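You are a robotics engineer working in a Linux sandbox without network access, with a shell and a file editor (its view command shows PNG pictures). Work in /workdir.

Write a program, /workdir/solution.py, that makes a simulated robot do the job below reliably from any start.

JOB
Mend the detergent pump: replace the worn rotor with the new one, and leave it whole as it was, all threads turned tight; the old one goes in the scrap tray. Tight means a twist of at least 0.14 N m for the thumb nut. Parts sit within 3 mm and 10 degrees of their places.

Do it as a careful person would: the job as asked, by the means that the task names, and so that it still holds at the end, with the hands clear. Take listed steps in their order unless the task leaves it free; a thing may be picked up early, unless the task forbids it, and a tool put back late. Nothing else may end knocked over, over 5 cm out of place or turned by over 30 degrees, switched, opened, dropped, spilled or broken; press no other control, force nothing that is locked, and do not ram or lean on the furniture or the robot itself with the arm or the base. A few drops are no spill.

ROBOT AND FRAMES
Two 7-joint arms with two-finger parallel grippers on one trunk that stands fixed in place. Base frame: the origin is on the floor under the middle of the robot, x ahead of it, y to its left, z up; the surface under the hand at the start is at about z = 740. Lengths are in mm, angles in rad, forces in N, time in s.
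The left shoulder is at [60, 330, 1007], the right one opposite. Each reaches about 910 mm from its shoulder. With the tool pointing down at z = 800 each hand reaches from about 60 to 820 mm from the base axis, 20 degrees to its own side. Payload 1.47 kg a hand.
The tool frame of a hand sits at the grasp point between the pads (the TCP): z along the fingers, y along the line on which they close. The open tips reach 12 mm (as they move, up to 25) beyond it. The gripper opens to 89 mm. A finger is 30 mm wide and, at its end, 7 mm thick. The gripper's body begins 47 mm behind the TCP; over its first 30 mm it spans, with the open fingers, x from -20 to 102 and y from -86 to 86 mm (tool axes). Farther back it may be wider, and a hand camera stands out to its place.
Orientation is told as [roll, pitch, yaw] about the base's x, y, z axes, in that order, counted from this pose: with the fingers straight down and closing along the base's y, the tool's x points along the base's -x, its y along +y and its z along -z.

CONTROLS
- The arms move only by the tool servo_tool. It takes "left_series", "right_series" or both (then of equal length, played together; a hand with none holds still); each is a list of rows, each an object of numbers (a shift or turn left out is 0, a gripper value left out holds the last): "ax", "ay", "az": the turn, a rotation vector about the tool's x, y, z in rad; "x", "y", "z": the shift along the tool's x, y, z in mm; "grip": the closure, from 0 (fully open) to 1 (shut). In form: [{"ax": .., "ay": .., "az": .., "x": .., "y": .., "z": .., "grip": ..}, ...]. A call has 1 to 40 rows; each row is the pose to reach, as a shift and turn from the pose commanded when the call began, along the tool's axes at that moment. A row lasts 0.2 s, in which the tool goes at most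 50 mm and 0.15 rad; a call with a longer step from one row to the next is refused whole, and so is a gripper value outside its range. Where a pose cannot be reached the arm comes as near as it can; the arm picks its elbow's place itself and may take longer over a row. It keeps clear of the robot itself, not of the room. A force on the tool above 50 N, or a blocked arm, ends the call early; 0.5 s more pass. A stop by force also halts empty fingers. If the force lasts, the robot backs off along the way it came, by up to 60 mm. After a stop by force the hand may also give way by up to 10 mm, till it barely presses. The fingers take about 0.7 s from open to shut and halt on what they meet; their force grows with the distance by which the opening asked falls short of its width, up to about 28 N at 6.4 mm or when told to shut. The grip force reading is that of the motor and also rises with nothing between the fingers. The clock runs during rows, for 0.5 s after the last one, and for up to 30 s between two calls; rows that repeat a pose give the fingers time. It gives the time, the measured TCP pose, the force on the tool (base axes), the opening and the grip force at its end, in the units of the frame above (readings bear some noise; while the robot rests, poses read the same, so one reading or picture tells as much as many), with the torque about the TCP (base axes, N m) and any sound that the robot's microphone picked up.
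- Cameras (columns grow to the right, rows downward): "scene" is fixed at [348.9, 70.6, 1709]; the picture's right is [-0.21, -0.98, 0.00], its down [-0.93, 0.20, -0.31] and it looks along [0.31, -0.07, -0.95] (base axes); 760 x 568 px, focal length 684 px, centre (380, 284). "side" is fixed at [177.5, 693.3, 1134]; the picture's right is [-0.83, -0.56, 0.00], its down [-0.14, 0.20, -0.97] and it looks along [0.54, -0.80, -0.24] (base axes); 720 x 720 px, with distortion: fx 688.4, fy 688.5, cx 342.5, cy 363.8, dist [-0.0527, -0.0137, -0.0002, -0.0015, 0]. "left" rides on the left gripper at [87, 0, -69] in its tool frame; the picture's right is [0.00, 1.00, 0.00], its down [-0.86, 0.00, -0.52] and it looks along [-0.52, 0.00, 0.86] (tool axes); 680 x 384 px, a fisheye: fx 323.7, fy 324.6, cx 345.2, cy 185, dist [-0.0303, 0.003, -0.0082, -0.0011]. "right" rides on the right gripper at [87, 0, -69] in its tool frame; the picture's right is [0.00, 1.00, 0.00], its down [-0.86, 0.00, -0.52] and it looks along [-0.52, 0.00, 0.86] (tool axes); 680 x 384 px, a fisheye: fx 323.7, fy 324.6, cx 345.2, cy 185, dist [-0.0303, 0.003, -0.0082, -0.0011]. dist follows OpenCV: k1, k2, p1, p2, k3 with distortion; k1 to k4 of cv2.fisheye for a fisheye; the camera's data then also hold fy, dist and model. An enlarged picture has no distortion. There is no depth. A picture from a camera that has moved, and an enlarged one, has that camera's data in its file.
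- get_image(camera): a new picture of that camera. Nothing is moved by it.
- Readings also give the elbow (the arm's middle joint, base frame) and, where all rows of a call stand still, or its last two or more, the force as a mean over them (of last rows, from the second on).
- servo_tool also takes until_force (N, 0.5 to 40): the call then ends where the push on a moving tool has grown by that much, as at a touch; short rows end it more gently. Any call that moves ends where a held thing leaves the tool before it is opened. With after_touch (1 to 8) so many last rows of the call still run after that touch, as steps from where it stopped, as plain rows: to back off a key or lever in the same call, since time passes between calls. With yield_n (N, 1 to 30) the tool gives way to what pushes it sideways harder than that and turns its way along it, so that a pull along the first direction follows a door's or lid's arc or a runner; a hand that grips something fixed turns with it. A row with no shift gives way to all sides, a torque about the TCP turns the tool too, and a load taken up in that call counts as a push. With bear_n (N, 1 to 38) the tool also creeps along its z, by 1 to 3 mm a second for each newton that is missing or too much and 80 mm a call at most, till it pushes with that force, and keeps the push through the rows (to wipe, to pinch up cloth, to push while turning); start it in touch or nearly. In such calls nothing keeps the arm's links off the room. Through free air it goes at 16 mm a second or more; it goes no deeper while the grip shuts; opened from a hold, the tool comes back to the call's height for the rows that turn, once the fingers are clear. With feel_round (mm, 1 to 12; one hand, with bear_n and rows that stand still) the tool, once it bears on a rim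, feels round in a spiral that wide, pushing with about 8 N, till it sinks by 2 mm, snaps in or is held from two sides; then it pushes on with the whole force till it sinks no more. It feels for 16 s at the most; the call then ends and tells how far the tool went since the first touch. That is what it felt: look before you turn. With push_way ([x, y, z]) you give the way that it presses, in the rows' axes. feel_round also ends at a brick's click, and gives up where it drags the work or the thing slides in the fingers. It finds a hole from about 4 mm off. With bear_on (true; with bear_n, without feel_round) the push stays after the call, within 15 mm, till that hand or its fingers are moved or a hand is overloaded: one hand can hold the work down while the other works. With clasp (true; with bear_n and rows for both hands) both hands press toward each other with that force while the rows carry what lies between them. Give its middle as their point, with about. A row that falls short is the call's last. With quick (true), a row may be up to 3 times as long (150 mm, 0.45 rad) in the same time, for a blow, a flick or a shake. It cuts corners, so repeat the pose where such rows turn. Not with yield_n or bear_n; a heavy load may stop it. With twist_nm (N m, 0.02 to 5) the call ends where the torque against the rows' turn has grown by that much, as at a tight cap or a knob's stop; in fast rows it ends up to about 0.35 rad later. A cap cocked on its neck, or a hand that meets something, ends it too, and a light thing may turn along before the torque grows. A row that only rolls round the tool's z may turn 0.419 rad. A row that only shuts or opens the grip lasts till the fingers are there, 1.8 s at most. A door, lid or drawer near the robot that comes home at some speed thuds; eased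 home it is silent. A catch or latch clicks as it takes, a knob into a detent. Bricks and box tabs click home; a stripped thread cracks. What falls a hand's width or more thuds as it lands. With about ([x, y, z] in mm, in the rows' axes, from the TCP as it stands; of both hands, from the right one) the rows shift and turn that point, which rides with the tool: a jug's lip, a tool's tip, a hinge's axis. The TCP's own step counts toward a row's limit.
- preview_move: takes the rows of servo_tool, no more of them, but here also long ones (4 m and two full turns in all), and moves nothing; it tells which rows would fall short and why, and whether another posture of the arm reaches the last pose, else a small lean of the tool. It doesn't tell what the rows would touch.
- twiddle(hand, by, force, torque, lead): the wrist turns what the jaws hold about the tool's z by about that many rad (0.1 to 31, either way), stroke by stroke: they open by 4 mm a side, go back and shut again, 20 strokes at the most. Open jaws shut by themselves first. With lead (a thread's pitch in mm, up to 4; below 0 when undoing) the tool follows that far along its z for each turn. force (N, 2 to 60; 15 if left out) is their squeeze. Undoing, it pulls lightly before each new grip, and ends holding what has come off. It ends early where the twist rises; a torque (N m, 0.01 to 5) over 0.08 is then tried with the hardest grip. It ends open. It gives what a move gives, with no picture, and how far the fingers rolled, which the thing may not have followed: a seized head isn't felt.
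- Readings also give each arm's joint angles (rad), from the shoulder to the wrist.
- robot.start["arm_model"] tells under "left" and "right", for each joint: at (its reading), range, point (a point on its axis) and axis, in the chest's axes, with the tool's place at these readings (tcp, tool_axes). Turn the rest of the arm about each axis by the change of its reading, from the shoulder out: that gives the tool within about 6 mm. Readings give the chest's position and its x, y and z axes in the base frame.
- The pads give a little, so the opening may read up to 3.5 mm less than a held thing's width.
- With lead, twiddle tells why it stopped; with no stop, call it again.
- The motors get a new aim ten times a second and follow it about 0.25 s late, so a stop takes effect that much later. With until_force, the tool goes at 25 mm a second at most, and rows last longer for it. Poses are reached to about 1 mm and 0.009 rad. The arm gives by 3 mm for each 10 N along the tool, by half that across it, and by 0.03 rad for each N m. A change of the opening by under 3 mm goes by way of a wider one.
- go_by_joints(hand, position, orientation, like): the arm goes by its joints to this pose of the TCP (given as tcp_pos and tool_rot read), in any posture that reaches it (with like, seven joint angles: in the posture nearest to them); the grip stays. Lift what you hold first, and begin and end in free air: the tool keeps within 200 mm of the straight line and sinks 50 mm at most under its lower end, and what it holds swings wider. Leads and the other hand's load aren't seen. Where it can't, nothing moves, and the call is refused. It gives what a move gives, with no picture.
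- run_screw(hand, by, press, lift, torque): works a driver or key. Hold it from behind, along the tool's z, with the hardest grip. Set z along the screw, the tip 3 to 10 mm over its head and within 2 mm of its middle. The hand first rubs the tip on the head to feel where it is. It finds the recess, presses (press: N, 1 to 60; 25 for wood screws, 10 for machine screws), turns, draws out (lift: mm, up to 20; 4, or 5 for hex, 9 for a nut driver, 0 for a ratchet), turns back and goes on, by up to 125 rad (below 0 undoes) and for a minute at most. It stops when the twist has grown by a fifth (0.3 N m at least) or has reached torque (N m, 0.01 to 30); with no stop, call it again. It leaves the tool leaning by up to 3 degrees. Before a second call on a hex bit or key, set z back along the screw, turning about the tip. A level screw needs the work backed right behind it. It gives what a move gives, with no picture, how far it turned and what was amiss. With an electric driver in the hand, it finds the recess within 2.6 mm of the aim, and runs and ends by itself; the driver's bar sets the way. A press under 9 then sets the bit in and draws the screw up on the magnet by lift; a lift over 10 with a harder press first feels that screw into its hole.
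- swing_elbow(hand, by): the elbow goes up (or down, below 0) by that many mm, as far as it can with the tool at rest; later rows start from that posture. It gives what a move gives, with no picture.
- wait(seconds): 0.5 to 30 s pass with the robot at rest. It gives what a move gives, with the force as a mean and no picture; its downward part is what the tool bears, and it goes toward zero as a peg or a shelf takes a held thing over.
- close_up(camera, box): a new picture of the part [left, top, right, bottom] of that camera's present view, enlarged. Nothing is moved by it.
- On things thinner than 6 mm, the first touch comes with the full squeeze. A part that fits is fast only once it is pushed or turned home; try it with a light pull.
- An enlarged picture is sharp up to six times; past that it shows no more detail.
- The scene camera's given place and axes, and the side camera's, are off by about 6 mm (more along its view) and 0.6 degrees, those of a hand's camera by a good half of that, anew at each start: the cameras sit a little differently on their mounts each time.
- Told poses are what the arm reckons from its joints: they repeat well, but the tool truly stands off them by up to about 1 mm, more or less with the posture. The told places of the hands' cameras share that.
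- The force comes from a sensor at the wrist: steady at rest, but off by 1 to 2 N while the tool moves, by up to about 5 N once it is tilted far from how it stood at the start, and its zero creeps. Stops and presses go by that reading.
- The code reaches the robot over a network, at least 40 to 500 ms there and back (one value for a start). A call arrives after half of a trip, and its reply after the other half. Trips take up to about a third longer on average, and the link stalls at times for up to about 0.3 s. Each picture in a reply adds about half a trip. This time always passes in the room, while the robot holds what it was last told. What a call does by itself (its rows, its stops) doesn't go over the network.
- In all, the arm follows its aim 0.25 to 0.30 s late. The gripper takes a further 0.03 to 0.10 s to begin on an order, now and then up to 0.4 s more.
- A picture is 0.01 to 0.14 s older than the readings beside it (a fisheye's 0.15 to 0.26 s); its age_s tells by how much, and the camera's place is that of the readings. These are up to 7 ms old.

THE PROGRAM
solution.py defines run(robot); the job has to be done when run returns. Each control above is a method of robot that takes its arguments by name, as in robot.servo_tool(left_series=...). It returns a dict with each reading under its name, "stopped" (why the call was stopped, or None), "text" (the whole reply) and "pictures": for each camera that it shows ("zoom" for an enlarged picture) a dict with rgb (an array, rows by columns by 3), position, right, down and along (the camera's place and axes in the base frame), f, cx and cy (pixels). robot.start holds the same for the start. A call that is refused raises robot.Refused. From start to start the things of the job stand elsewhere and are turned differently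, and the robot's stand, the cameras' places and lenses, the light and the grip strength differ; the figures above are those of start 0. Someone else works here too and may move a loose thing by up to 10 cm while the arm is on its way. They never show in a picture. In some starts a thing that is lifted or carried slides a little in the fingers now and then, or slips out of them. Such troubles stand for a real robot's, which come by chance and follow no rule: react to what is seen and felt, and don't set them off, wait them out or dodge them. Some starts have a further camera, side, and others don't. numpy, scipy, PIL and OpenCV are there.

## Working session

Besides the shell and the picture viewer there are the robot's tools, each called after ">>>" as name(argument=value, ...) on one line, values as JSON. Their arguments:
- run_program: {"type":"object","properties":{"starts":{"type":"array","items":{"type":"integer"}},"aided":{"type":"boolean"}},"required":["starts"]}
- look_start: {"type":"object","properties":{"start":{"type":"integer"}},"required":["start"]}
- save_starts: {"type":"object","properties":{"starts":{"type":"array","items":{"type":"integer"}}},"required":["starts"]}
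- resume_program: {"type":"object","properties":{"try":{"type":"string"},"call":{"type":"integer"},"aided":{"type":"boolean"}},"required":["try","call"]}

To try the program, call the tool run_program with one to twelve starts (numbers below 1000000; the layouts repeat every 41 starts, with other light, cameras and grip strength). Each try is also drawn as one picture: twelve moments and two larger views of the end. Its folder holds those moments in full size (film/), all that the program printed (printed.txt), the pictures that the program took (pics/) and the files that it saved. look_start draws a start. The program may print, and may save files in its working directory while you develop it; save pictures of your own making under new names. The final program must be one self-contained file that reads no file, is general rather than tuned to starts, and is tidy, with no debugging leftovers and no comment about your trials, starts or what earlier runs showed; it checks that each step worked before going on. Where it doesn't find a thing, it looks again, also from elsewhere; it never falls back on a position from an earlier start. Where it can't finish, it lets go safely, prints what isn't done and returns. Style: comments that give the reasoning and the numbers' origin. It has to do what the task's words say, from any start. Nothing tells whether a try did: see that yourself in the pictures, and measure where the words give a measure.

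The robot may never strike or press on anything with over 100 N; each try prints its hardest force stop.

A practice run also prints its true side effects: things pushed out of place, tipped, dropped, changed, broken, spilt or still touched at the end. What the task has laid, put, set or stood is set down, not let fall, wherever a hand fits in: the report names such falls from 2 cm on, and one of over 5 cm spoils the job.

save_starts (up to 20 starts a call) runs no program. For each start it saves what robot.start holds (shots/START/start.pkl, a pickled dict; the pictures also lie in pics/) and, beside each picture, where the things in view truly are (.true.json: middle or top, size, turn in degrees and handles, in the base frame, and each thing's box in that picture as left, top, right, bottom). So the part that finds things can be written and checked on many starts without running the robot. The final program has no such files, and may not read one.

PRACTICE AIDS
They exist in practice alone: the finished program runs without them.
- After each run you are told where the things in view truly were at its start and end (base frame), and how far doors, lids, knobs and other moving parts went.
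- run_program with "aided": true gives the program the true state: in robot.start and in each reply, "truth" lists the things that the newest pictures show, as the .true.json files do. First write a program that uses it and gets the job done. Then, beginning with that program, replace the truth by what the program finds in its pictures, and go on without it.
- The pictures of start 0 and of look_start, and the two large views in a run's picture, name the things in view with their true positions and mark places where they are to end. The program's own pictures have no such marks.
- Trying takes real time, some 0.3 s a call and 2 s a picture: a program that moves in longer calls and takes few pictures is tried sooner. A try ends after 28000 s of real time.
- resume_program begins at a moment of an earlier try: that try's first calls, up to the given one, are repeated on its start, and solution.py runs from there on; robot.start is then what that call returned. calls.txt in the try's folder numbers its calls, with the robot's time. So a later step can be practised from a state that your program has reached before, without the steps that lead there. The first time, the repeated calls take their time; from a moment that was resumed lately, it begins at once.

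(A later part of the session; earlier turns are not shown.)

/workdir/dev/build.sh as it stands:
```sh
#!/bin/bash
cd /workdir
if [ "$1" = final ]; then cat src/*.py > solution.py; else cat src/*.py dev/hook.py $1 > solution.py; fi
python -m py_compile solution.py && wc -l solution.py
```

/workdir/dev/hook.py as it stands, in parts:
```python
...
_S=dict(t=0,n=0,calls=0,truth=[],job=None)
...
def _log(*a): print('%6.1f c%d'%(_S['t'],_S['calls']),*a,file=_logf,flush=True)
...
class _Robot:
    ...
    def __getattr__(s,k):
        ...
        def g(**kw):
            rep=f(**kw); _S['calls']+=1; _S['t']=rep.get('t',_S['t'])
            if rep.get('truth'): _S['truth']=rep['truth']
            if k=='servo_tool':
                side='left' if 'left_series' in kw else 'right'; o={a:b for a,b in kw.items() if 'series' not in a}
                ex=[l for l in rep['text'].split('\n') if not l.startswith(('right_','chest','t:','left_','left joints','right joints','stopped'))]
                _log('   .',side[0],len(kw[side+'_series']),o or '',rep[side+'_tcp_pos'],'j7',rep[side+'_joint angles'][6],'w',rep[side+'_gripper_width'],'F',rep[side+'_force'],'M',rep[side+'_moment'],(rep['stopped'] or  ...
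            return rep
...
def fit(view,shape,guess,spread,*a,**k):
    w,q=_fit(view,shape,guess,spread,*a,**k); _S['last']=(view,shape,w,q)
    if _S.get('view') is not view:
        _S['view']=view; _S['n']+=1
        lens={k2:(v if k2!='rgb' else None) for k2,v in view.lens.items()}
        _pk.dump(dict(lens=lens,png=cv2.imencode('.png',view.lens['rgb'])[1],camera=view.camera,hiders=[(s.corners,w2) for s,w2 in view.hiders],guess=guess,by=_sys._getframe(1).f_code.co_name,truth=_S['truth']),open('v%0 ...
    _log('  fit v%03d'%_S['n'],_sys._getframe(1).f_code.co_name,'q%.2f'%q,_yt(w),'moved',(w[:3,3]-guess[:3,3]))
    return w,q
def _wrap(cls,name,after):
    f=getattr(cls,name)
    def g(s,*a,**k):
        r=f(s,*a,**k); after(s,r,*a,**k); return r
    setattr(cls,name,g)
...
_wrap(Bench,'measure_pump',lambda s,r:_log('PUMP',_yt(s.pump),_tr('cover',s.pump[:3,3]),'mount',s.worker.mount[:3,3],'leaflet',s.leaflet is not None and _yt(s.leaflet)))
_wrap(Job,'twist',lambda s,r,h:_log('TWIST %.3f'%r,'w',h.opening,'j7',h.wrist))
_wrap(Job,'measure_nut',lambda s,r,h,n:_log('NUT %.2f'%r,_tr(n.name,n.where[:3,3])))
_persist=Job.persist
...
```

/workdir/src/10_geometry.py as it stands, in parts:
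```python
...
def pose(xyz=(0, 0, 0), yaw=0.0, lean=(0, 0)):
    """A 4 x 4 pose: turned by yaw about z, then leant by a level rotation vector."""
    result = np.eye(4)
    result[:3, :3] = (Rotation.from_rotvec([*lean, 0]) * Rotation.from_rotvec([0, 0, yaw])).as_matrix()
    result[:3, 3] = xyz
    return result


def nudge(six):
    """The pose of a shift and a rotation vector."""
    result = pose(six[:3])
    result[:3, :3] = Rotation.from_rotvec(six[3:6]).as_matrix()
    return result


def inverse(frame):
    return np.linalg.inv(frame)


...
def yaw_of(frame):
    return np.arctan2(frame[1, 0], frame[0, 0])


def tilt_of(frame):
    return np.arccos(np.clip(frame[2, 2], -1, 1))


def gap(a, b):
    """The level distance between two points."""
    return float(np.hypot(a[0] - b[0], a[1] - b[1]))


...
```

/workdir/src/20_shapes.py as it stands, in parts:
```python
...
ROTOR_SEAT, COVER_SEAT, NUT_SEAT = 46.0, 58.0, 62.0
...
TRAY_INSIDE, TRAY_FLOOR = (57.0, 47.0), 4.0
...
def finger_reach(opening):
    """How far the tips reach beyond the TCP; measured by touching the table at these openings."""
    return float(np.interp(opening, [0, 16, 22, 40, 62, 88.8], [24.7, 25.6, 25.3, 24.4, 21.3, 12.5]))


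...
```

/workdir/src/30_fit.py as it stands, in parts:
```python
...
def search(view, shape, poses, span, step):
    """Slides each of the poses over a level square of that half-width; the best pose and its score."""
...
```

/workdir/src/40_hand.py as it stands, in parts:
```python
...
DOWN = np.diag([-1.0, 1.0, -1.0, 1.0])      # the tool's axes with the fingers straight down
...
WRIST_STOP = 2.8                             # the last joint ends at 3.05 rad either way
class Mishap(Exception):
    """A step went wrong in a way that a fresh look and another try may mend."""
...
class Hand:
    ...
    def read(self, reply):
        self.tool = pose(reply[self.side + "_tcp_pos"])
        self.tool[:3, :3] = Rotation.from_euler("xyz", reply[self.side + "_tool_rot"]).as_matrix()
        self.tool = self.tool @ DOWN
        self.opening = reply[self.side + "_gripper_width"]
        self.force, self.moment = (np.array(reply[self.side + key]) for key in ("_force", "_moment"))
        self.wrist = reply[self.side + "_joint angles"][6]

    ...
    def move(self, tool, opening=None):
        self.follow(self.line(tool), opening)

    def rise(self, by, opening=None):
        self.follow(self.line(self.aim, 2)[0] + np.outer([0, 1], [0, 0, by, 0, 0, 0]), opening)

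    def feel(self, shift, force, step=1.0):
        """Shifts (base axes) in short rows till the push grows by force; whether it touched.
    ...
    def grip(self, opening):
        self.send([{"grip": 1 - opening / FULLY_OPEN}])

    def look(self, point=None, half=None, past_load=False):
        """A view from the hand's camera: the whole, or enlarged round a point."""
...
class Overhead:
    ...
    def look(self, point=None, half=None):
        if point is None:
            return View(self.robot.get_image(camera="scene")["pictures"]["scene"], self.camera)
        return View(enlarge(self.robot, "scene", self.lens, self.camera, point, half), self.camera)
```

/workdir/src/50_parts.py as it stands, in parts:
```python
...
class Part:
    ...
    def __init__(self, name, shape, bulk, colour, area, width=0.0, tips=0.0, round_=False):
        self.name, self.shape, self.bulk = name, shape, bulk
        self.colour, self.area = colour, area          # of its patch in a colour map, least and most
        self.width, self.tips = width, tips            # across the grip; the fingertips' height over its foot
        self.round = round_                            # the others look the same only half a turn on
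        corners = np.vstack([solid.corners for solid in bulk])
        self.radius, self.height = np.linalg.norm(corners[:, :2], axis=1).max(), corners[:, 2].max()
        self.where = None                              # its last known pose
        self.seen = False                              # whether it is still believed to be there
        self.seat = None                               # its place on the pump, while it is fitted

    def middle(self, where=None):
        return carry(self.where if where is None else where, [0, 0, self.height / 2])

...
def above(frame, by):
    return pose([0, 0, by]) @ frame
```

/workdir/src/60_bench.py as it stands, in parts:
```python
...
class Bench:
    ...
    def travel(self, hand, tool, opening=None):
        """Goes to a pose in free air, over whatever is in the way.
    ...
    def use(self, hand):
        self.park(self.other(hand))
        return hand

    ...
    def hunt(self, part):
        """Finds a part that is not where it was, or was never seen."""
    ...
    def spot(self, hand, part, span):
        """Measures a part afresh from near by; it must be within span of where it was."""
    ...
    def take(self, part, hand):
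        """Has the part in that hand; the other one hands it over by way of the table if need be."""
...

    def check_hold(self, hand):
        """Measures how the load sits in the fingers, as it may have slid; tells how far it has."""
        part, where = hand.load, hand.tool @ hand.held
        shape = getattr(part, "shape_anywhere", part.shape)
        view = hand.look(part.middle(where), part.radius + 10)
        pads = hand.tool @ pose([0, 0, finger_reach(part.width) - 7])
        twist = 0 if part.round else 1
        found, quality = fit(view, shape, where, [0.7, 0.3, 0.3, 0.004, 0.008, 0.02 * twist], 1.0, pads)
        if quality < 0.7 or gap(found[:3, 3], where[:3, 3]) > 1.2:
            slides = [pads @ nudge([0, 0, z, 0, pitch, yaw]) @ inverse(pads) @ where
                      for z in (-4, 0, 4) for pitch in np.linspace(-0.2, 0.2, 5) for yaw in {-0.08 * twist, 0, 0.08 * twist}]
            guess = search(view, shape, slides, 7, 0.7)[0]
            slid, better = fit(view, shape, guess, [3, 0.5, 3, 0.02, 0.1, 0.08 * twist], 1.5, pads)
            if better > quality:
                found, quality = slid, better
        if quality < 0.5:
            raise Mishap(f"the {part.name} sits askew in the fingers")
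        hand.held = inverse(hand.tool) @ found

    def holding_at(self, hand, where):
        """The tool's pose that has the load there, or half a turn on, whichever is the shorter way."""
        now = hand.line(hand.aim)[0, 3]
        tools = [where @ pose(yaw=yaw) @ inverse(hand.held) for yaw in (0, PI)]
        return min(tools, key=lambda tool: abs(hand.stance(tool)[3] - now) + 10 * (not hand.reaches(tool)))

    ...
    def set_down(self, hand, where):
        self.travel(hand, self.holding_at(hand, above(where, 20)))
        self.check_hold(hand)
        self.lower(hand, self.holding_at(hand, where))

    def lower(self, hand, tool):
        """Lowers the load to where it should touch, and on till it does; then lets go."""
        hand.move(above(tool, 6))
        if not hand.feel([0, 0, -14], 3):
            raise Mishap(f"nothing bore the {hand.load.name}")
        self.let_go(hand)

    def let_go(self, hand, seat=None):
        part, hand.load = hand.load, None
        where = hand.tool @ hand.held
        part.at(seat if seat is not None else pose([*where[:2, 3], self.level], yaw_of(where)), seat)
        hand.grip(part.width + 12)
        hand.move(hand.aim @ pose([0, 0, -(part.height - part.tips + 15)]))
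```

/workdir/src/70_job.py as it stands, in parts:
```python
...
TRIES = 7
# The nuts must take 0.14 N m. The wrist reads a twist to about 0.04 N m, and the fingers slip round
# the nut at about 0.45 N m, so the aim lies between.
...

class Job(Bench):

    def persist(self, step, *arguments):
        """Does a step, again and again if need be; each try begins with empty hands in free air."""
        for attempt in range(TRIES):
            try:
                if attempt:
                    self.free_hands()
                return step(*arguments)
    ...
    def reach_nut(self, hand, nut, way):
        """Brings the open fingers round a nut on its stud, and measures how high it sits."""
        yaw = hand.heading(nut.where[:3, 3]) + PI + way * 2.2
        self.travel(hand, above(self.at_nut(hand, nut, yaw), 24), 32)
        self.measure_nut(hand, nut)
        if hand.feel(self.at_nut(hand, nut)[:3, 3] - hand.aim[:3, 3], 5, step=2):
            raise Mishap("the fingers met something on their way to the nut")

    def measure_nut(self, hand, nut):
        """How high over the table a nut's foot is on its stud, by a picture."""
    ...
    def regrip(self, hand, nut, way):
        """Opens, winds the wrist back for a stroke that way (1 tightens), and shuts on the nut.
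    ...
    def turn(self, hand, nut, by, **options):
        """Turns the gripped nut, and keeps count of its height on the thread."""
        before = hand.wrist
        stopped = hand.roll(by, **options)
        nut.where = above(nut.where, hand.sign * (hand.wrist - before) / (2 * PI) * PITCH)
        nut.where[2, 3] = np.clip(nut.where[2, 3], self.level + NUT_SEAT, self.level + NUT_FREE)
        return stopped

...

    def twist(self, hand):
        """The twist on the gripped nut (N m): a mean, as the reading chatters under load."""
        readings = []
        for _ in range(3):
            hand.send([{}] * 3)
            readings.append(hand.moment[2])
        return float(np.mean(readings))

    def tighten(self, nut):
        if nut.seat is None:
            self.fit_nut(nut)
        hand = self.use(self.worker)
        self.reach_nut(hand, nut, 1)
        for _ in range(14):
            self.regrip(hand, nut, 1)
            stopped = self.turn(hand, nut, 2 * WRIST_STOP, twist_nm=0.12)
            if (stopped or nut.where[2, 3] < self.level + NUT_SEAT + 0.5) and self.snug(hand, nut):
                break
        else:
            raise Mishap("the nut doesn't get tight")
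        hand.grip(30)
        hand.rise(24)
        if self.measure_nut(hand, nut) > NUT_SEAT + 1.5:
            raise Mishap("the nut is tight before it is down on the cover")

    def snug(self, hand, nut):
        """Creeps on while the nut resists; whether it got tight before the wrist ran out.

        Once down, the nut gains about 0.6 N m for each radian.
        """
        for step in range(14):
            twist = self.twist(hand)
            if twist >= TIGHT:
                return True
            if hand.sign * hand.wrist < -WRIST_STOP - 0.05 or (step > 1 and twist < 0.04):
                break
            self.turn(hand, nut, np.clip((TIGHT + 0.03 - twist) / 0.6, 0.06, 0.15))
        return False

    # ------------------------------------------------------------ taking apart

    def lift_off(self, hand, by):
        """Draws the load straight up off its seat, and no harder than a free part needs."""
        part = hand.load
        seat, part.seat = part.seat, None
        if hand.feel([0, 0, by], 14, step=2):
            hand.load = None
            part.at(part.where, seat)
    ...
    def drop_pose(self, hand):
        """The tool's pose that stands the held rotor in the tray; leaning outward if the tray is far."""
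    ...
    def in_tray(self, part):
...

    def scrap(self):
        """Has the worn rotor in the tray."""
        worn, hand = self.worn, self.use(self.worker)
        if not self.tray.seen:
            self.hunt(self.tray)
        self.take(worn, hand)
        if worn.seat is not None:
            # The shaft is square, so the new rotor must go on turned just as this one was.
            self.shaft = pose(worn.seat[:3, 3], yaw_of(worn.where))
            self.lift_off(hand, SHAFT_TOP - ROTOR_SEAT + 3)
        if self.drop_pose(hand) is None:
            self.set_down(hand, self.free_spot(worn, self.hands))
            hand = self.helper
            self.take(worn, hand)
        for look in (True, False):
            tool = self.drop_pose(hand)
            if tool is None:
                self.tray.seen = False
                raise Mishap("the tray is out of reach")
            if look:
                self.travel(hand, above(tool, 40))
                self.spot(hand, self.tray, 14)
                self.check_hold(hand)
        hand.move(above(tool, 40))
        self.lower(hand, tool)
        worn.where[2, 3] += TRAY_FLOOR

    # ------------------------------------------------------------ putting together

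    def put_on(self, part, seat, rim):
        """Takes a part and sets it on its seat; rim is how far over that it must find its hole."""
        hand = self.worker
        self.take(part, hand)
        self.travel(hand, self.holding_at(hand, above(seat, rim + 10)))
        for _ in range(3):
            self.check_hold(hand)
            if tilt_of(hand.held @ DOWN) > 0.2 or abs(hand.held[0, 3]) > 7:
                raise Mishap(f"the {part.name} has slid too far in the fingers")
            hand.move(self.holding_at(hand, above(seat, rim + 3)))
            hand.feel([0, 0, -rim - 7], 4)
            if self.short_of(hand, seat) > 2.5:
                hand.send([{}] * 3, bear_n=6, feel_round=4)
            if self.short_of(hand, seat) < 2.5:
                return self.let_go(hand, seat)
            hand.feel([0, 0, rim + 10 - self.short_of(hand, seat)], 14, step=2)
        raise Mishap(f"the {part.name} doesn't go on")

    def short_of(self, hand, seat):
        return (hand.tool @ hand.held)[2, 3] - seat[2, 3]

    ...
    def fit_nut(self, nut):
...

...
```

View /workdir/out/a.png

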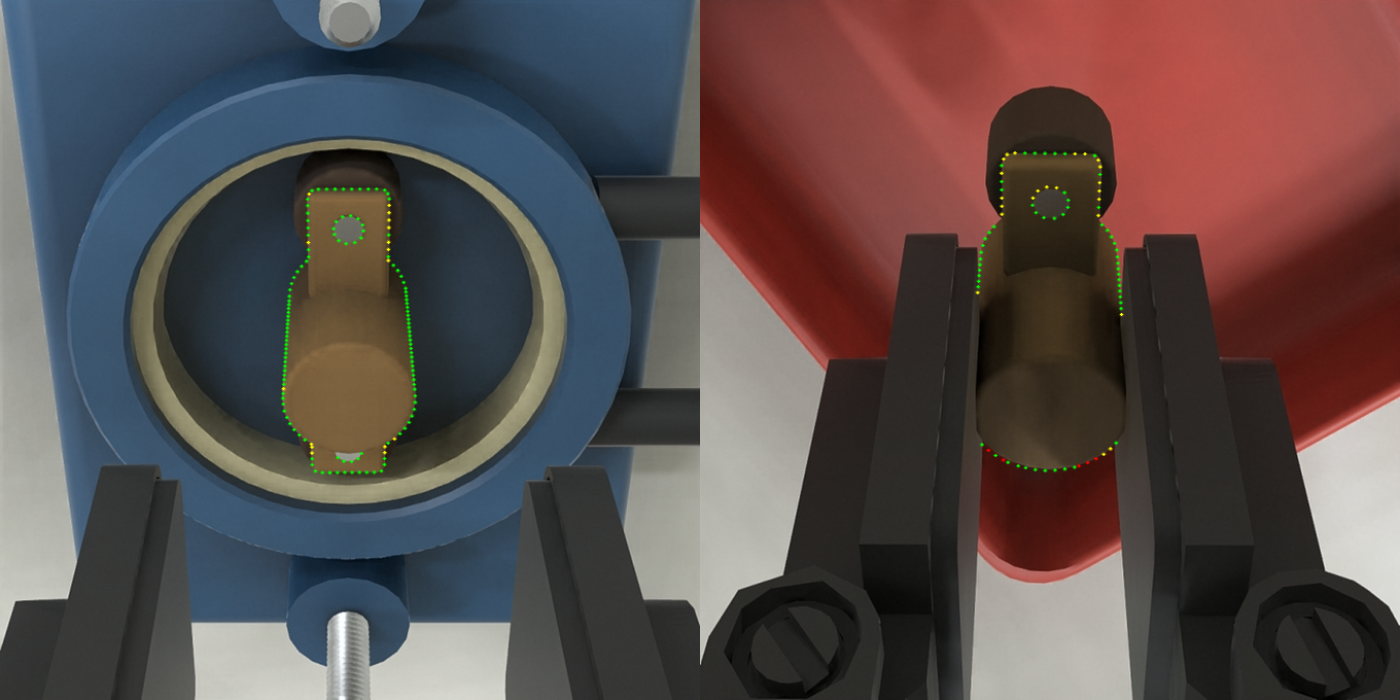

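```bash
cd /workdir; cat > dev/ed.py <<'E'
def sub(f,a,b):
    f='/workdir/src/'+f if '/' not in f else f
    s=open(f).read(); assert s.count(a)==1,(f,a[:60],s.count(a)); open(f,'w').write(s.replace(a,b))
def between(f,a,b,new):
    f='/workdir/src/'+f if '/' not in f else f
    s=open(f).read(); assert s.count(a)==1,(f,a,s.count(a)); i=s.index(a); j=s.index(b,i+1) if b else len(s); open(f,'w').write(s[:i]+new+s[j:])
E
python - <<'E'
exec(open('/workdir/dev/ed.py').read())
f='70_job.py'
between(f,"# The nuts must take 0.14","class Job",'''# The nuts must take 0.14 N m. The wrist reads a twist to about 0.05 N m, and the fingers slip round
# the nut at about 0.45 N m, so the aim lies between.
TIGHT = 0.21


''')
between(f,"    def twist(self, hand):","    # ------------------------------------------------------------ taking apart",'''    def tighten(self, nut):
        if nut.seat is None:
            self.fit_nut(nut)
        hand = self.use(self.worker)
        self.reach_nut(hand, nut, 1)
        zero = hand.moment[2]
        for stroke in range(20):
            if not stroke or hand.sign * hand.wrist < 1 - WRIST_STOP:
                self.regrip(hand, nut, 1)
            if self.turn(hand, nut, hand.sign * hand.wrist + WRIST_STOP, twist_nm=0.12) and self.snug(hand, nut, zero):
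                break
        else:
            raise Mishap("the nut doesn't get tight")
        hand.grip(30)
        hand.rise(24)
        if self.measure_nut(hand, nut) > NUT_SEAT + 1.5:
            raise Mishap("the nut is tight before it is down on the cover")

    def snug(self, hand, nut, zero):
        """Turns on in short steps while the nut resists; whether it got tight before the wrist ran out.

        Once down, it gains about 0.07 N m in each step. The twist is read as a step ends, since the
        stiff wrist soon unwinds at rest, and two steps running must show it.
        """
        twists = []
        while hand.sign * hand.wrist > -WRIST_STOP - 0.1:
            self.turn(hand, nut, 0.08)
            twists.append(hand.moment[2] - zero)
            if len(twists) > 1 and min(twists[-2:]) >= TIGHT:
                return True
            if len(twists) > 2 and max(twists[-3:]) < 0.06:
                break
        return False

''')
between(f,"        for look in (True, False):","    # ------------------------------------------------------------ putting together",'''        for look in (True, False):
            tool = self.drop_pose(hand)
            if tool is None:
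                self.tray.seen = False
                raise Mishap("the tray is out of reach")
            if look:
                self.travel(hand, above(tool, 34))
                self.spot(hand, self.tray, 14)
                self.check_hold(hand)
        hand.move(above(tool, 34))
        if hand.feel([0, 0, -28], 5, step=3):
            self.tray.seen = False
            raise Mishap("the hand met something on its way into the tray")
        self.lower(hand, tool)
        worn.where[2, 3] += TRAY_FLOOR
        self.spot(hand, worn, 12)
        self.spot(hand, self.tray, 8)
        if not self.in_tray(worn):
            raise Mishap("the worn rotor is not in the tray")

''')
sub(f,'''        if not self.tray.seen:
            self.hunt(self.tray)
        self.take(worn, hand)
''','''        for part in (self.tray, worn):
            if not part.seen:
                self.hunt(part)
        if self.in_tray(worn):
            return
        self.take(worn, hand)
''')
sub(f,'''            self.check_hold(hand)
            if tilt_of(hand.held @ DOWN) > 0.2 or abs(hand.held[0, 3]) > 7:''','''            if not self.check_hold(hand) or tilt_of(hand.held @ DOWN) > 0.2 or abs(hand.held[0, 3]) > 7:''')
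sub(f,'''                return self.let_go(hand, seat)
''','''                self.let_go(hand, seat)
                return None if part.round else self.check_seat(hand, part)
''')
sub(f,'''    def short_of(self''','''    def check_seat(self, hand, part):
        """Makes sure by a picture that a part sits as the task asks: within 3 mm and 10 degrees."""
        view = hand.look(part.middle(), part.radius + 10)
        where, quality = fit(view, part.shape_anywhere, part.seat, [0.5, 0.5, 2, 0.02, 0.02, 0.05])
        off = inverse(part.seat) @ where
        if quality < 0.5 or np.linalg.norm(off[:3, 3]) > 3 or max(tilt_of(off), abs(yaw_of(off))) > 0.17:
            part.seen, part.seat = False, None
            raise Mishap(f"the {part.name} is not seated")

    def short_of(self''')
f='60_bench.py'
between(f,"    def check_hold(self, hand):","    def holding_at",'''    def check_hold(self, hand):
        """Measures how the load sits in the fingers, as it may have slid; whether it was made out."""
        part, where = hand.load, hand.tool @ hand.held
        view = hand.look(part.middle(where), part.radius + 10)
        pads = hand.tool @ pose([0, 0, finger_reach(part.width) - 7])
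        twist = 0 if part.round else 1
        found, quality = fit(view, part.shape_anywhere, where, [0.7, 0.3, 0.3, 0.004, 0.008, 0.02 * twist], 1.0, pads)
        if quality < 0.75 or gap(found[:3, 3], where[:3, 3]) > 1.2:
            slides = [pads @ nudge([0, 0, z, 0, pitch, yaw]) @ inverse(pads) @ where
                      for z in (-4, 0, 4) for pitch in np.linspace(-0.2, 0.2, 5) for yaw in {-0.08 * twist, 0, 0.08 * twist}]
            guess = search(view, part.shape_anywhere, slides, 7, 0.7)[0]
            slid, better = fit(view, part.shape_anywhere, guess, [3, 0.5, 3, 0.02, 0.1, 0.08 * twist], 1.5, pads)
            if better > quality + 0.04:
                found, quality = slid, better
        if quality > 0.5:
            hand.held = inverse(hand.tool) @ found
        return quality > 0.5

''')
f='50_parts.py'
sub(f,"        self.name, self.shape, self.bulk = name, shape, bulk\n","        self.name, self.shape, self.bulk = name, shape, bulk\n        self.shape_anywhere = shape                    # how it looks when it may not be over the table\n")
sub('/workdir/dev/hook.py',"_wrap(Job,'twist',lambda s,r,h:_log('TWIST %.3f'%r,'w',h.opening,'j7',h.wrist))\n","")
sub('/workdir/dev/hook.py',"(rep['stopped'] or '')[:90]","(rep['stopped'] or '')[:160]")
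E
cat >> dev/hook.py <<'E'
_snug=Job.snug
def _s(s,h,n,z):
    tw=[]; f=h.read
    def rd(rep): f(rep); tw.append((round(h.moment[2]-z,2),h.opening))
    h.read=rd
    try: r=_snug(s,h,n,z)
    finally: del h.read
    _log('SNUG',r,'zero',z,'j7',h.wrist,' '.join('%.2f/%.1f'%t for t in tw)); return r
Job.snug=_s
_Mi=Mishap.__init__
def _mi(s,*a):
    _Mi(s,*a); _log('MISHAP',*a,[(t['name'],t['centre'],t['yaw'],t['tilt']) for t in _S['truth'] if 'centre' in t and t['name']!='leaflet'])
Mishap.__init__=_mi
E
dev/build.sh
```

```text
1400 solution.py
```

>>> run_program(starts=[7,12,1], aided=true)

```text
start 7: the program ran to its end; ended at 512 s after 268 calls; force stops 0; side effects: none; picture: runs/014_start7/film.png
truly, at the start (base frame, mm): new rotor middle [572.0, -39.0, 753.0], turned -170.0 degrees; pump cover middle [570.0, 210.0, 809.0], turned -90.0 degrees; thumb nut middle [570.0, 258.0, 810.0], turned -90.0 degrees; thumb nut middle [570.0, 162.0, 810.0], turned -90.0 degrees; worn rotor middle [570.0, 210.0, 799.0], turned -90.0 degrees; scrap tray top [652.0, 93.0, 744.0], turned 68.0 degrees; scrap tray middle [652.0, 93.0, 754.0], turned 68.0 degrees
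truly, at the end (base frame, mm): new rotor middle [570.0, 210.0, 799.0], turned -89.0 degrees; pump cover middle [570.0, 211.0, 809.0], turned -90.0 degrees; thumb nut middle [570.0, 258.0, 810.0], turned -81.0 degrees; thumb nut middle [570.0, 162.0, 810.0], turned -103.0 degrees; worn rotor middle [651.0, 92.0, 756.0], turned -113.0 degrees; scrap tray top [652.0, 93.0, 744.0], turned 68.0 degrees
The pump is mended.
t 511.9 views 34

start 12: the program ran to its end; ended at 502 s after 269 calls; force stops 0; side effects: none; picture: runs/014_start12/film.png
truly, at the start (base frame, mm): new rotor middle [696.0, 316.0, 753.0], turned 73.0 degrees; pump cover middle [570.0, 260.0, 809.0], turned -90.0 degrees; thumb nut middle [570.0, 308.0, 810.0], turned -90.0 degrees; thumb nut middle [570.0, 212.0, 810.0], turned -90.0 degrees; worn rotor middle [570.0, 260.0, 799.0], turned -90.0 degrees; scrap tray top [607.0, 8.0, 744.0], turned 23.0 degrees; scrap tray middle [607.0, 8.0, 754.0], turned 23.0 degrees
truly, at the end (base frame, mm): new rotor middle [570.0, 260.0, 799.0], turned 90.0 degrees; pump cover middle [570.0, 260.0, 809.0], turned -91.0 degrees; thumb nut middle [570.0, 308.0, 810.0], turned -96.0 degrees; thumb nut middle [570.0, 212.0, 810.0], turned -90.0 degrees; worn rotor middle [605.0, 7.0, 756.0], turned -121.0 degrees; scrap tray top [607.0, 8.0, 744.0], turned 23.0 degrees
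The pump is mended.
t 502.0 views 34

start 1: the program ran to its end; ended at 269 s after 146 calls; force stops 0; side effects: none; picture: runs/014_start1/film.png
truly, at the start (base frame, mm): new rotor middle [762.0, -146.0, 753.0], turned 40.0 degrees; pump cover middle [670.0, 60.0, 809.0], turned -90.0 degrees; thumb nut middle [670.0, 108.0, 810.0], turned -90.0 degrees; thumb nut middle [670.0, 12.0, 810.0], turned -90.0 degrees; worn rotor middle [670.0, 60.0, 799.0], turned -90.0 degrees; scrap tray top [598.0, -144.0, 744.0], turned -118.0 degrees; scrap tray middle [598.0, -144.0, 754.0], turned -118.0 degrees
truly, at the end (base frame, mm): new rotor middle [762.0, -146.0, 753.0], turned 40.0 degrees; pump cover middle [472.0, 85.0, 751.0], turned -90.0 degrees; thumb nut middle [569.0, 147.0, 748.0], turned -90.0 degrees; thumb nut middle [551.0, -11.0, 748.0], turned -66.0 degrees; worn rotor middle [587.0, -138.0, 756.0], turned -88.0 degrees; scrap tray top [598.0, -144.0, 744.0], turned -118.0 degrees
neither hand can grip the new rotor where it lies; trying again
neither hand can grip the new rotor where it lies; trying again
neither hand can grip the new rotor where it lies; trying again
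neither hand can grip the new rotor where it lies; trying again
neither hand can grip the new rotor where it lies; trying again
neither hand can grip the new rotor where it lies; trying again
neither hand can grip the new rotor where it lies; trying again
Stopped, as too many tries failed. Not done: fit the new rotor; fit the cover; fit and tighten the first nut; fit and tighten the second nut; draw the hands back.
t 264.8 views 22
```

```bash
cd /workdir; for s in 7 12; do grep -v '   \. ' runs/014_start$s/log.txt | grep -E 'SNUG|HOLD|NUT|check_seat|MISHAP|SPOT|HUNT' | cut -c1-200; echo; done; grep -v '   \. ' runs/014_start1/log.txt | grep -E 'PUMP|HUNT|SPOT|MISHAP' | cut -c1-200 | head -12
```

```text
  30.2 c19 HUNT new rotor [573.4 -36.6 739.6] y10.5 t0.1 | T [572.0, -39.0] z740.0 y-170.0 t0
  30.2 c21 HUNT scrap tray [653.   95.  739.6] y68.5 t2.8 
  41.1 c24 NUT 61.21 | T [570.0, 162.0] z802.0 y-90.0 t0
 121.1 c61 HOLD thumb nut [  0.2   0.  -26.9] y-0.0 t0.1 at [472.6 116.5 759.3] y-89.8 t0.1 | T [472.0, 116.0] z760.0 y-85.0 t0
 135.2 c68 NUT 61.66 | T [570.0, 258.0] z802.0 y-90.0 t0
 206.5 c101 HOLD thumb nut [  0.3   0.  -26.9] y-0.0 t0.2 at [471.8 308.1 759.3] y-90.1 t0.4 | T [472.0, 308.0] z760.0 y-56.0 t0
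 226.3 c112 HOLD cover [  0.9   0.1 -32.1] y-180.0 t0.3 at [391.9 211.2 758.9] y90.4 t0.3 | T [392.0, 212.0] z759.0 y-90.0 t0
 235.2 c118 SPOT worn rotor [570.4 209.7 785.6] y90.2 t0.0 | T [570.0, 210.0] z786.0 y-90.0 t0
 245.3 c124 SPOT scrap tray [651.3  92.2 739.6] y68.7 t0.0 | T [652.0, 93.0] z740.0 y68.0 t0
 245.3 c125 HOLD worn rotor [ -0.9  -0.  -38.7] y179.9 t0.4 at [652.4  94.7 777.4] y67.7 t0.4 | T [652.0, 94.0] z778.0 y-113.0 t0
 255.8 c132 SPOT worn rotor [651.4  91.9 743.6] y67.3 t0.0 | T [651.0, 92.0] z744.0 y-113.0 t0
 255.8 c133 SPOT scrap tray [651.7  92.  739.6] y68.6 t0.0 | T [652.0, 93.0] z740.0 y68.0 t0
 259.1 c135 SPOT new rotor [572.5 -39.3 739.6] y10.8 t0.0 | T [572.0, -39.0] z740.0 y-170.0 t0
 262.6 c138 SPOT new rotor [572.4 -39.9 739.6] y10.7 t0.0 | T [572.0, -39.0] z740.0 y-170.0 t0
 268.2 c141 HOLD new rotor [  0.5  -0.2 -39.6] y179.9 t0.6 at [568.9 210.4 809.7] y90.1 t0.2 | T [569.0, 210.0] z810.0 y-90.0 t1
 276.8 c146   fit v020 check_seat q0.99 [570.2 209.7 785.3] y90.8 t0.4 moved [ 0.3  -0.33 -0.33]
 279.1 c148 SPOT cover [393.2 211.8 739.6] y90.5 t0.0 | T [392.0, 213.0] z740.0 y-90.0 t0
 283.1 c151 SPOT cover [392.9 211.8 739.6] y90.5 t0.0 | T [392.0, 213.0] z740.0 y-90.0 t0
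 288.5 c154 HOLD cover [  0.3   0.1 -32.4] y-179.8 t0.3 at [570.  209.5 825.3] y90.4 t0.5 | T [570.0, 210.0] z826.0 y-90.0 t0
 297.8 c159   fit v024 check_seat q0.84 [569.9 210.1 797.4] y90.3 t0.5 moved [-0.01  0.04 -0.22]
 304.8 c162 SPOT thumb nut [472.1 115.5 739.6] y-89.8 t0.0 | T [472.0, 116.0] z740.0 y-85.0 t0
 308.5 c165 SPOT thumb nut [471.8 115.1 739.6] y-89.8 t0.0 | T [472.0, 116.0] z740.0 y-85.0 t0
 312.9 c168 HOLD thumb nut [ -1.2   0.  -27.9] y-0.0 t0.1 at [570.2 161.9 825.4] y90.2 t0.6 | T [570.0, 163.0] z826.0 y-70.0 t1
 327.1 c175 NUT 67.56 | T [570.0, 162.0] z808.0 y-70.0 t0
 406.5 c212 SNUG True zero 0.0 j7 1.829 0.14/20.4 0.20/20.4 0.35/20.4 0.38/20.4
 408.8 c215 NUT 61.50 | T [570.0, 162.0] z802.0 y-103.0 t0
 411.5 c217 SPOT thumb nut [472.5 308.1 739.6] y-90.0 t0.0 | T [472.0, 308.0] z740.0 y-56.0 t0
 415.2 c220 SPOT thumb nut [472.7 308.5 739.6] y-90.0 t0.0 | T [472.0, 308.0] z740.0 y-56.0 t0
 419.1 c223 HOLD thumb nut [  0.4   0.  -28.1] y0.0 t0.1 at [569.5 258.1 825.8] y-89.9 t0.0 | T [570.0, 258.0] z826.0 y-56.0 t0
 428.2 c229 NUT 68.86 | T [570.0, 258.0] z808.0 y-56.0 t0
 506.1 c264 SNUG True zero 0.01 j7 2.044 0.22/20.4 0.22/20.4
 508.4 c267 NUT 61.44 | T [570.0, 258.0] z802.0 y-81.0 t0

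  29.9 c19 HUNT new rotor [697.1 316.9 739.5] y72.5 t0.2 | T [696.0, 316.0] z740.0 y73.0 t0
  29.9 c21 HUNT scrap tray [608.3   7.3 739.5] y23.5 t0.5 
  34.1 c23 NUT 61.97 | T [570.0, 212.0] z802.0 y-90.0 t0
 104.9 c56 HOLD thumb nut [ -0.   -0.2 -27.3] y0.0 t0.1 at [471.1 163.6 759.6] y-90.1 t0.2 | T [471.0, 163.0] z760.0 y-56.0 t0
 119.2 c63 NUT 62.05 | T [570.0, 308.0] z802.0 y-90.0 t0
 191.2 c96 HOLD thumb nut [  0.5  -0.2 -27.3] y-0.0 t0.2 at [472.  354.9 759.4] y-89.8 t0.2 | T [472.0, 355.0] z760.0 y-64.0 t0
 211.0 c107 HOLD cover [  0.3  -0.2 -32.1] y-175.8 t0.4 at [391.3 259.6 759.9] y94.1 t0.4 | T [392.0, 260.0] z760.0 y-86.0 t0
 219.5 c113 SPOT worn rotor [569.4 260.1 785.5] y90.1 t0.0 | T [570.0, 260.0] z786.0 y-90.0 t0
 230.9 c119 SPOT scrap tray [605.1   7.1 739.5] y23.5 t0.0 | T [607.0, 8.0] z740.0 y23.0 t0
 230.9 c120 HOLD worn rotor [ -0.6   0.1 -39.2] y-179.7 t0.1 at [608.5   7.1 776.8] y59.1 t0.3 | T [608.0, 7.0] z777.0 y-121.0 t1
 241.7 c127 SPOT worn rotor [604.9   7.2 743.5] y58.9 t0.0 | T [605.0, 7.0] z744.0 y-121.0 t0
 241.7 c128 SPOT scrap tray [605.3   6.9 739.5] y23.6 t0.0 | T [607.0, 8.0] z740.0 y23.0 t0
 245.2 c130 SPOT new rotor [695.2 315.8 739.5] y72.7 t0.0 | T [696.0, 316.0] z740.0 y73.0 t0
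 248.9 c133 SPOT new rotor [696.2 316.1 739.5] y72.8 t0.0 | T [696.0, 316.0] z740.0 y73.0 t0
 253.6 c136 HOLD new rotor [  0.1  -0.2 -39. ] y-179.8 t0.2 at [569.4 258.8 809.6] y90.1 t0.1 | T [570.0, 259.0] z811.0 y90.0 t0
 262.7 c141   fit v020 check_seat q1.00 [569.9 260.3 784.7] y89.8 t0.2 moved [ 0.01  0.18 -0.84]
 265.1 c143 SPOT cover [391.6 260.3 739.5] y90.1 t0.0 | T [392.0, 261.0] z740.0 y-90.0 t0
 269.2 c146 SPOT cover [391.7 260.6 739.5] y90.0 t0.0 | T [392.0, 261.0] z740.0 y-90.0 t0
 274.1 c149 HOLD cover [ -0.2  -0.5 -36.6] y179.6 t1.6 at [569.2 261.1 820.6] y89.9 t1.2 | T [570.0, 261.0] z820.0 y-90.0 t1
 283.9 c154   fit v024 check_seat q0.80 [569.4 259.5 797.5] y89.2 t0.4 moved [-0.48 -0.63  0.03]
 291.0 c157 SPOT thumb nut [472.9 164.7 739.5] y-90.0 t0.0 | T [473.0, 164.0] z740.0 y-56.0 t0
 294.9 c160 SPOT thumb nut [472.9 163.8 739.5] y-90.0 t0.0 | T [473.0, 164.0] z740.0 y-56.0 t0
 299.1 c163 HOLD thumb nut [  0.   -0.2 -28.1] y-0.0 t0.1 at [569.8 212.  825.2] y90.1 t0.2 | T [570.0, 212.0] z826.0 y-56.0 t1
 313.8 c170 NUT 67.90 | T [570.0, 212.0] z808.0 y-57.0 t0
 392.2 c207 SNUG True zero -0.01 j7 0.784 0.20/20.5 0.20/20.5 0.37/20.5 0.35/20.5
 394.8 c210 NUT 61.92 | T [570.0, 212.0] z802.0 y-90.0 t0
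 398.3 c212 SPOT thumb nut [472.  355.7 739.5] y-89.8 t0.0 | T [472.0, 355.0] z740.0 y-64.0 t0
 402.1 c215 SPOT thumb nut [472.  355.7 739.5] y-89.8 t0.0 | T [472.0, 355.0] z740.0 y-64.0 t0
 406.4 c218 HOLD thumb nut [  0.5  -0.2 -28.1] y-0.0 t0.1 at [569.5 308.  825.5] y-90.1 t0.0 | T [570.0, 308.0] z826.0 y-65.0 t0
 415.8 c224 NUT 67.77 | T [570.0, 308.0] z808.0 y-65.0 t0
 496.2 c265 SNUG True zero -0.01 j7 0.511 0.03/20.5 0.09/20.5 0.07/20.5 0.15/20.5 0.16/20.5 0.20/20.5 0.27/20.5 0.35/20.5
 498.6 c268 NUT 61.94 | T [570.0, 308.0] z802.0 y-96.0 t0

  27.8 c16 PUMP [670.4  60.3 739.9] y90.5 t0.0 | T [670.0, 60.0] z798.0 y-90.0 t0 mount [ 88.48  -1.66 -75.92] leaflet [882.9 105.2 739.9] y13.8 t0.0
  32.1 c19 HUNT new rotor [ 765.6 -145.   739.9] y40.2 t0.0 | T [762.0, -146.0] z740.0 y40.0 t0
  32.1 c21 HUNT scrap tray [ 601.8 -145.4  739.9] y62.7 t0.5 
 233.2 c114 SPOT worn rotor [670.4  59.2 785.9] y90.5 t0.0 | T [670.0, 60.0] z786.0 y-90.0 t0
 244.2 c120 SPOT scrap tray [ 596.9 -146.3  739.9] y62.4 t0.0 | T [598.0, -144.0] z740.0 y-118.0 t0
 255.2 c128 SPOT worn rotor [ 587.3 -138.4  743.9] y92.4 t0.0 | T [587.0, -138.0] z744.0 y-88.0 t0
 255.2 c129 SPOT scrap tray [ 597.5 -146.1  739.9] y62.2 t0.0 | T [598.0, -144.0] z740.0 y-118.0 t0
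 255.2 c129 MISHAP neither hand can grip the new rotor where it lies [('new rotor', [762.0, -146.0, 753.0], 40.0, 0), ('pump cover', [472.0, 85.0, 751.0], -90.0, 0), ('thumb nut', [569.0, 147.0, 748.0
 264.8 c136 HUNT new rotor [ 765.6 -145.   739.9] y40.2 t0.1 | T [762.0, -146.0] z740.0 y40.0 t0
 264.8 c136 MISHAP neither hand can grip the new rotor where it lies [('new rotor', [762.0, -146.0, 753.0], 40.0, 0), ('pump cover', [472.0, 85.0, 751.0], -90.0, 0), ('thumb nut', [569.0, 147.0, 748.0
 264.8 c138 HUNT new rotor [ 765.6 -145.   739.9] y40.2 t0.1 | T [762.0, -146.0] z740.0 y40.0 t0
 264.8 c138 MISHAP neither hand can grip the new rotor where it lies [('new rotor', [762.0, -146.0, 753.0], 40.0, 0), ('pump cover', [472.0, 85.0, 751.0], -90.0, 0), ('thumb nut', [569.0, 147.0, 748.0
```

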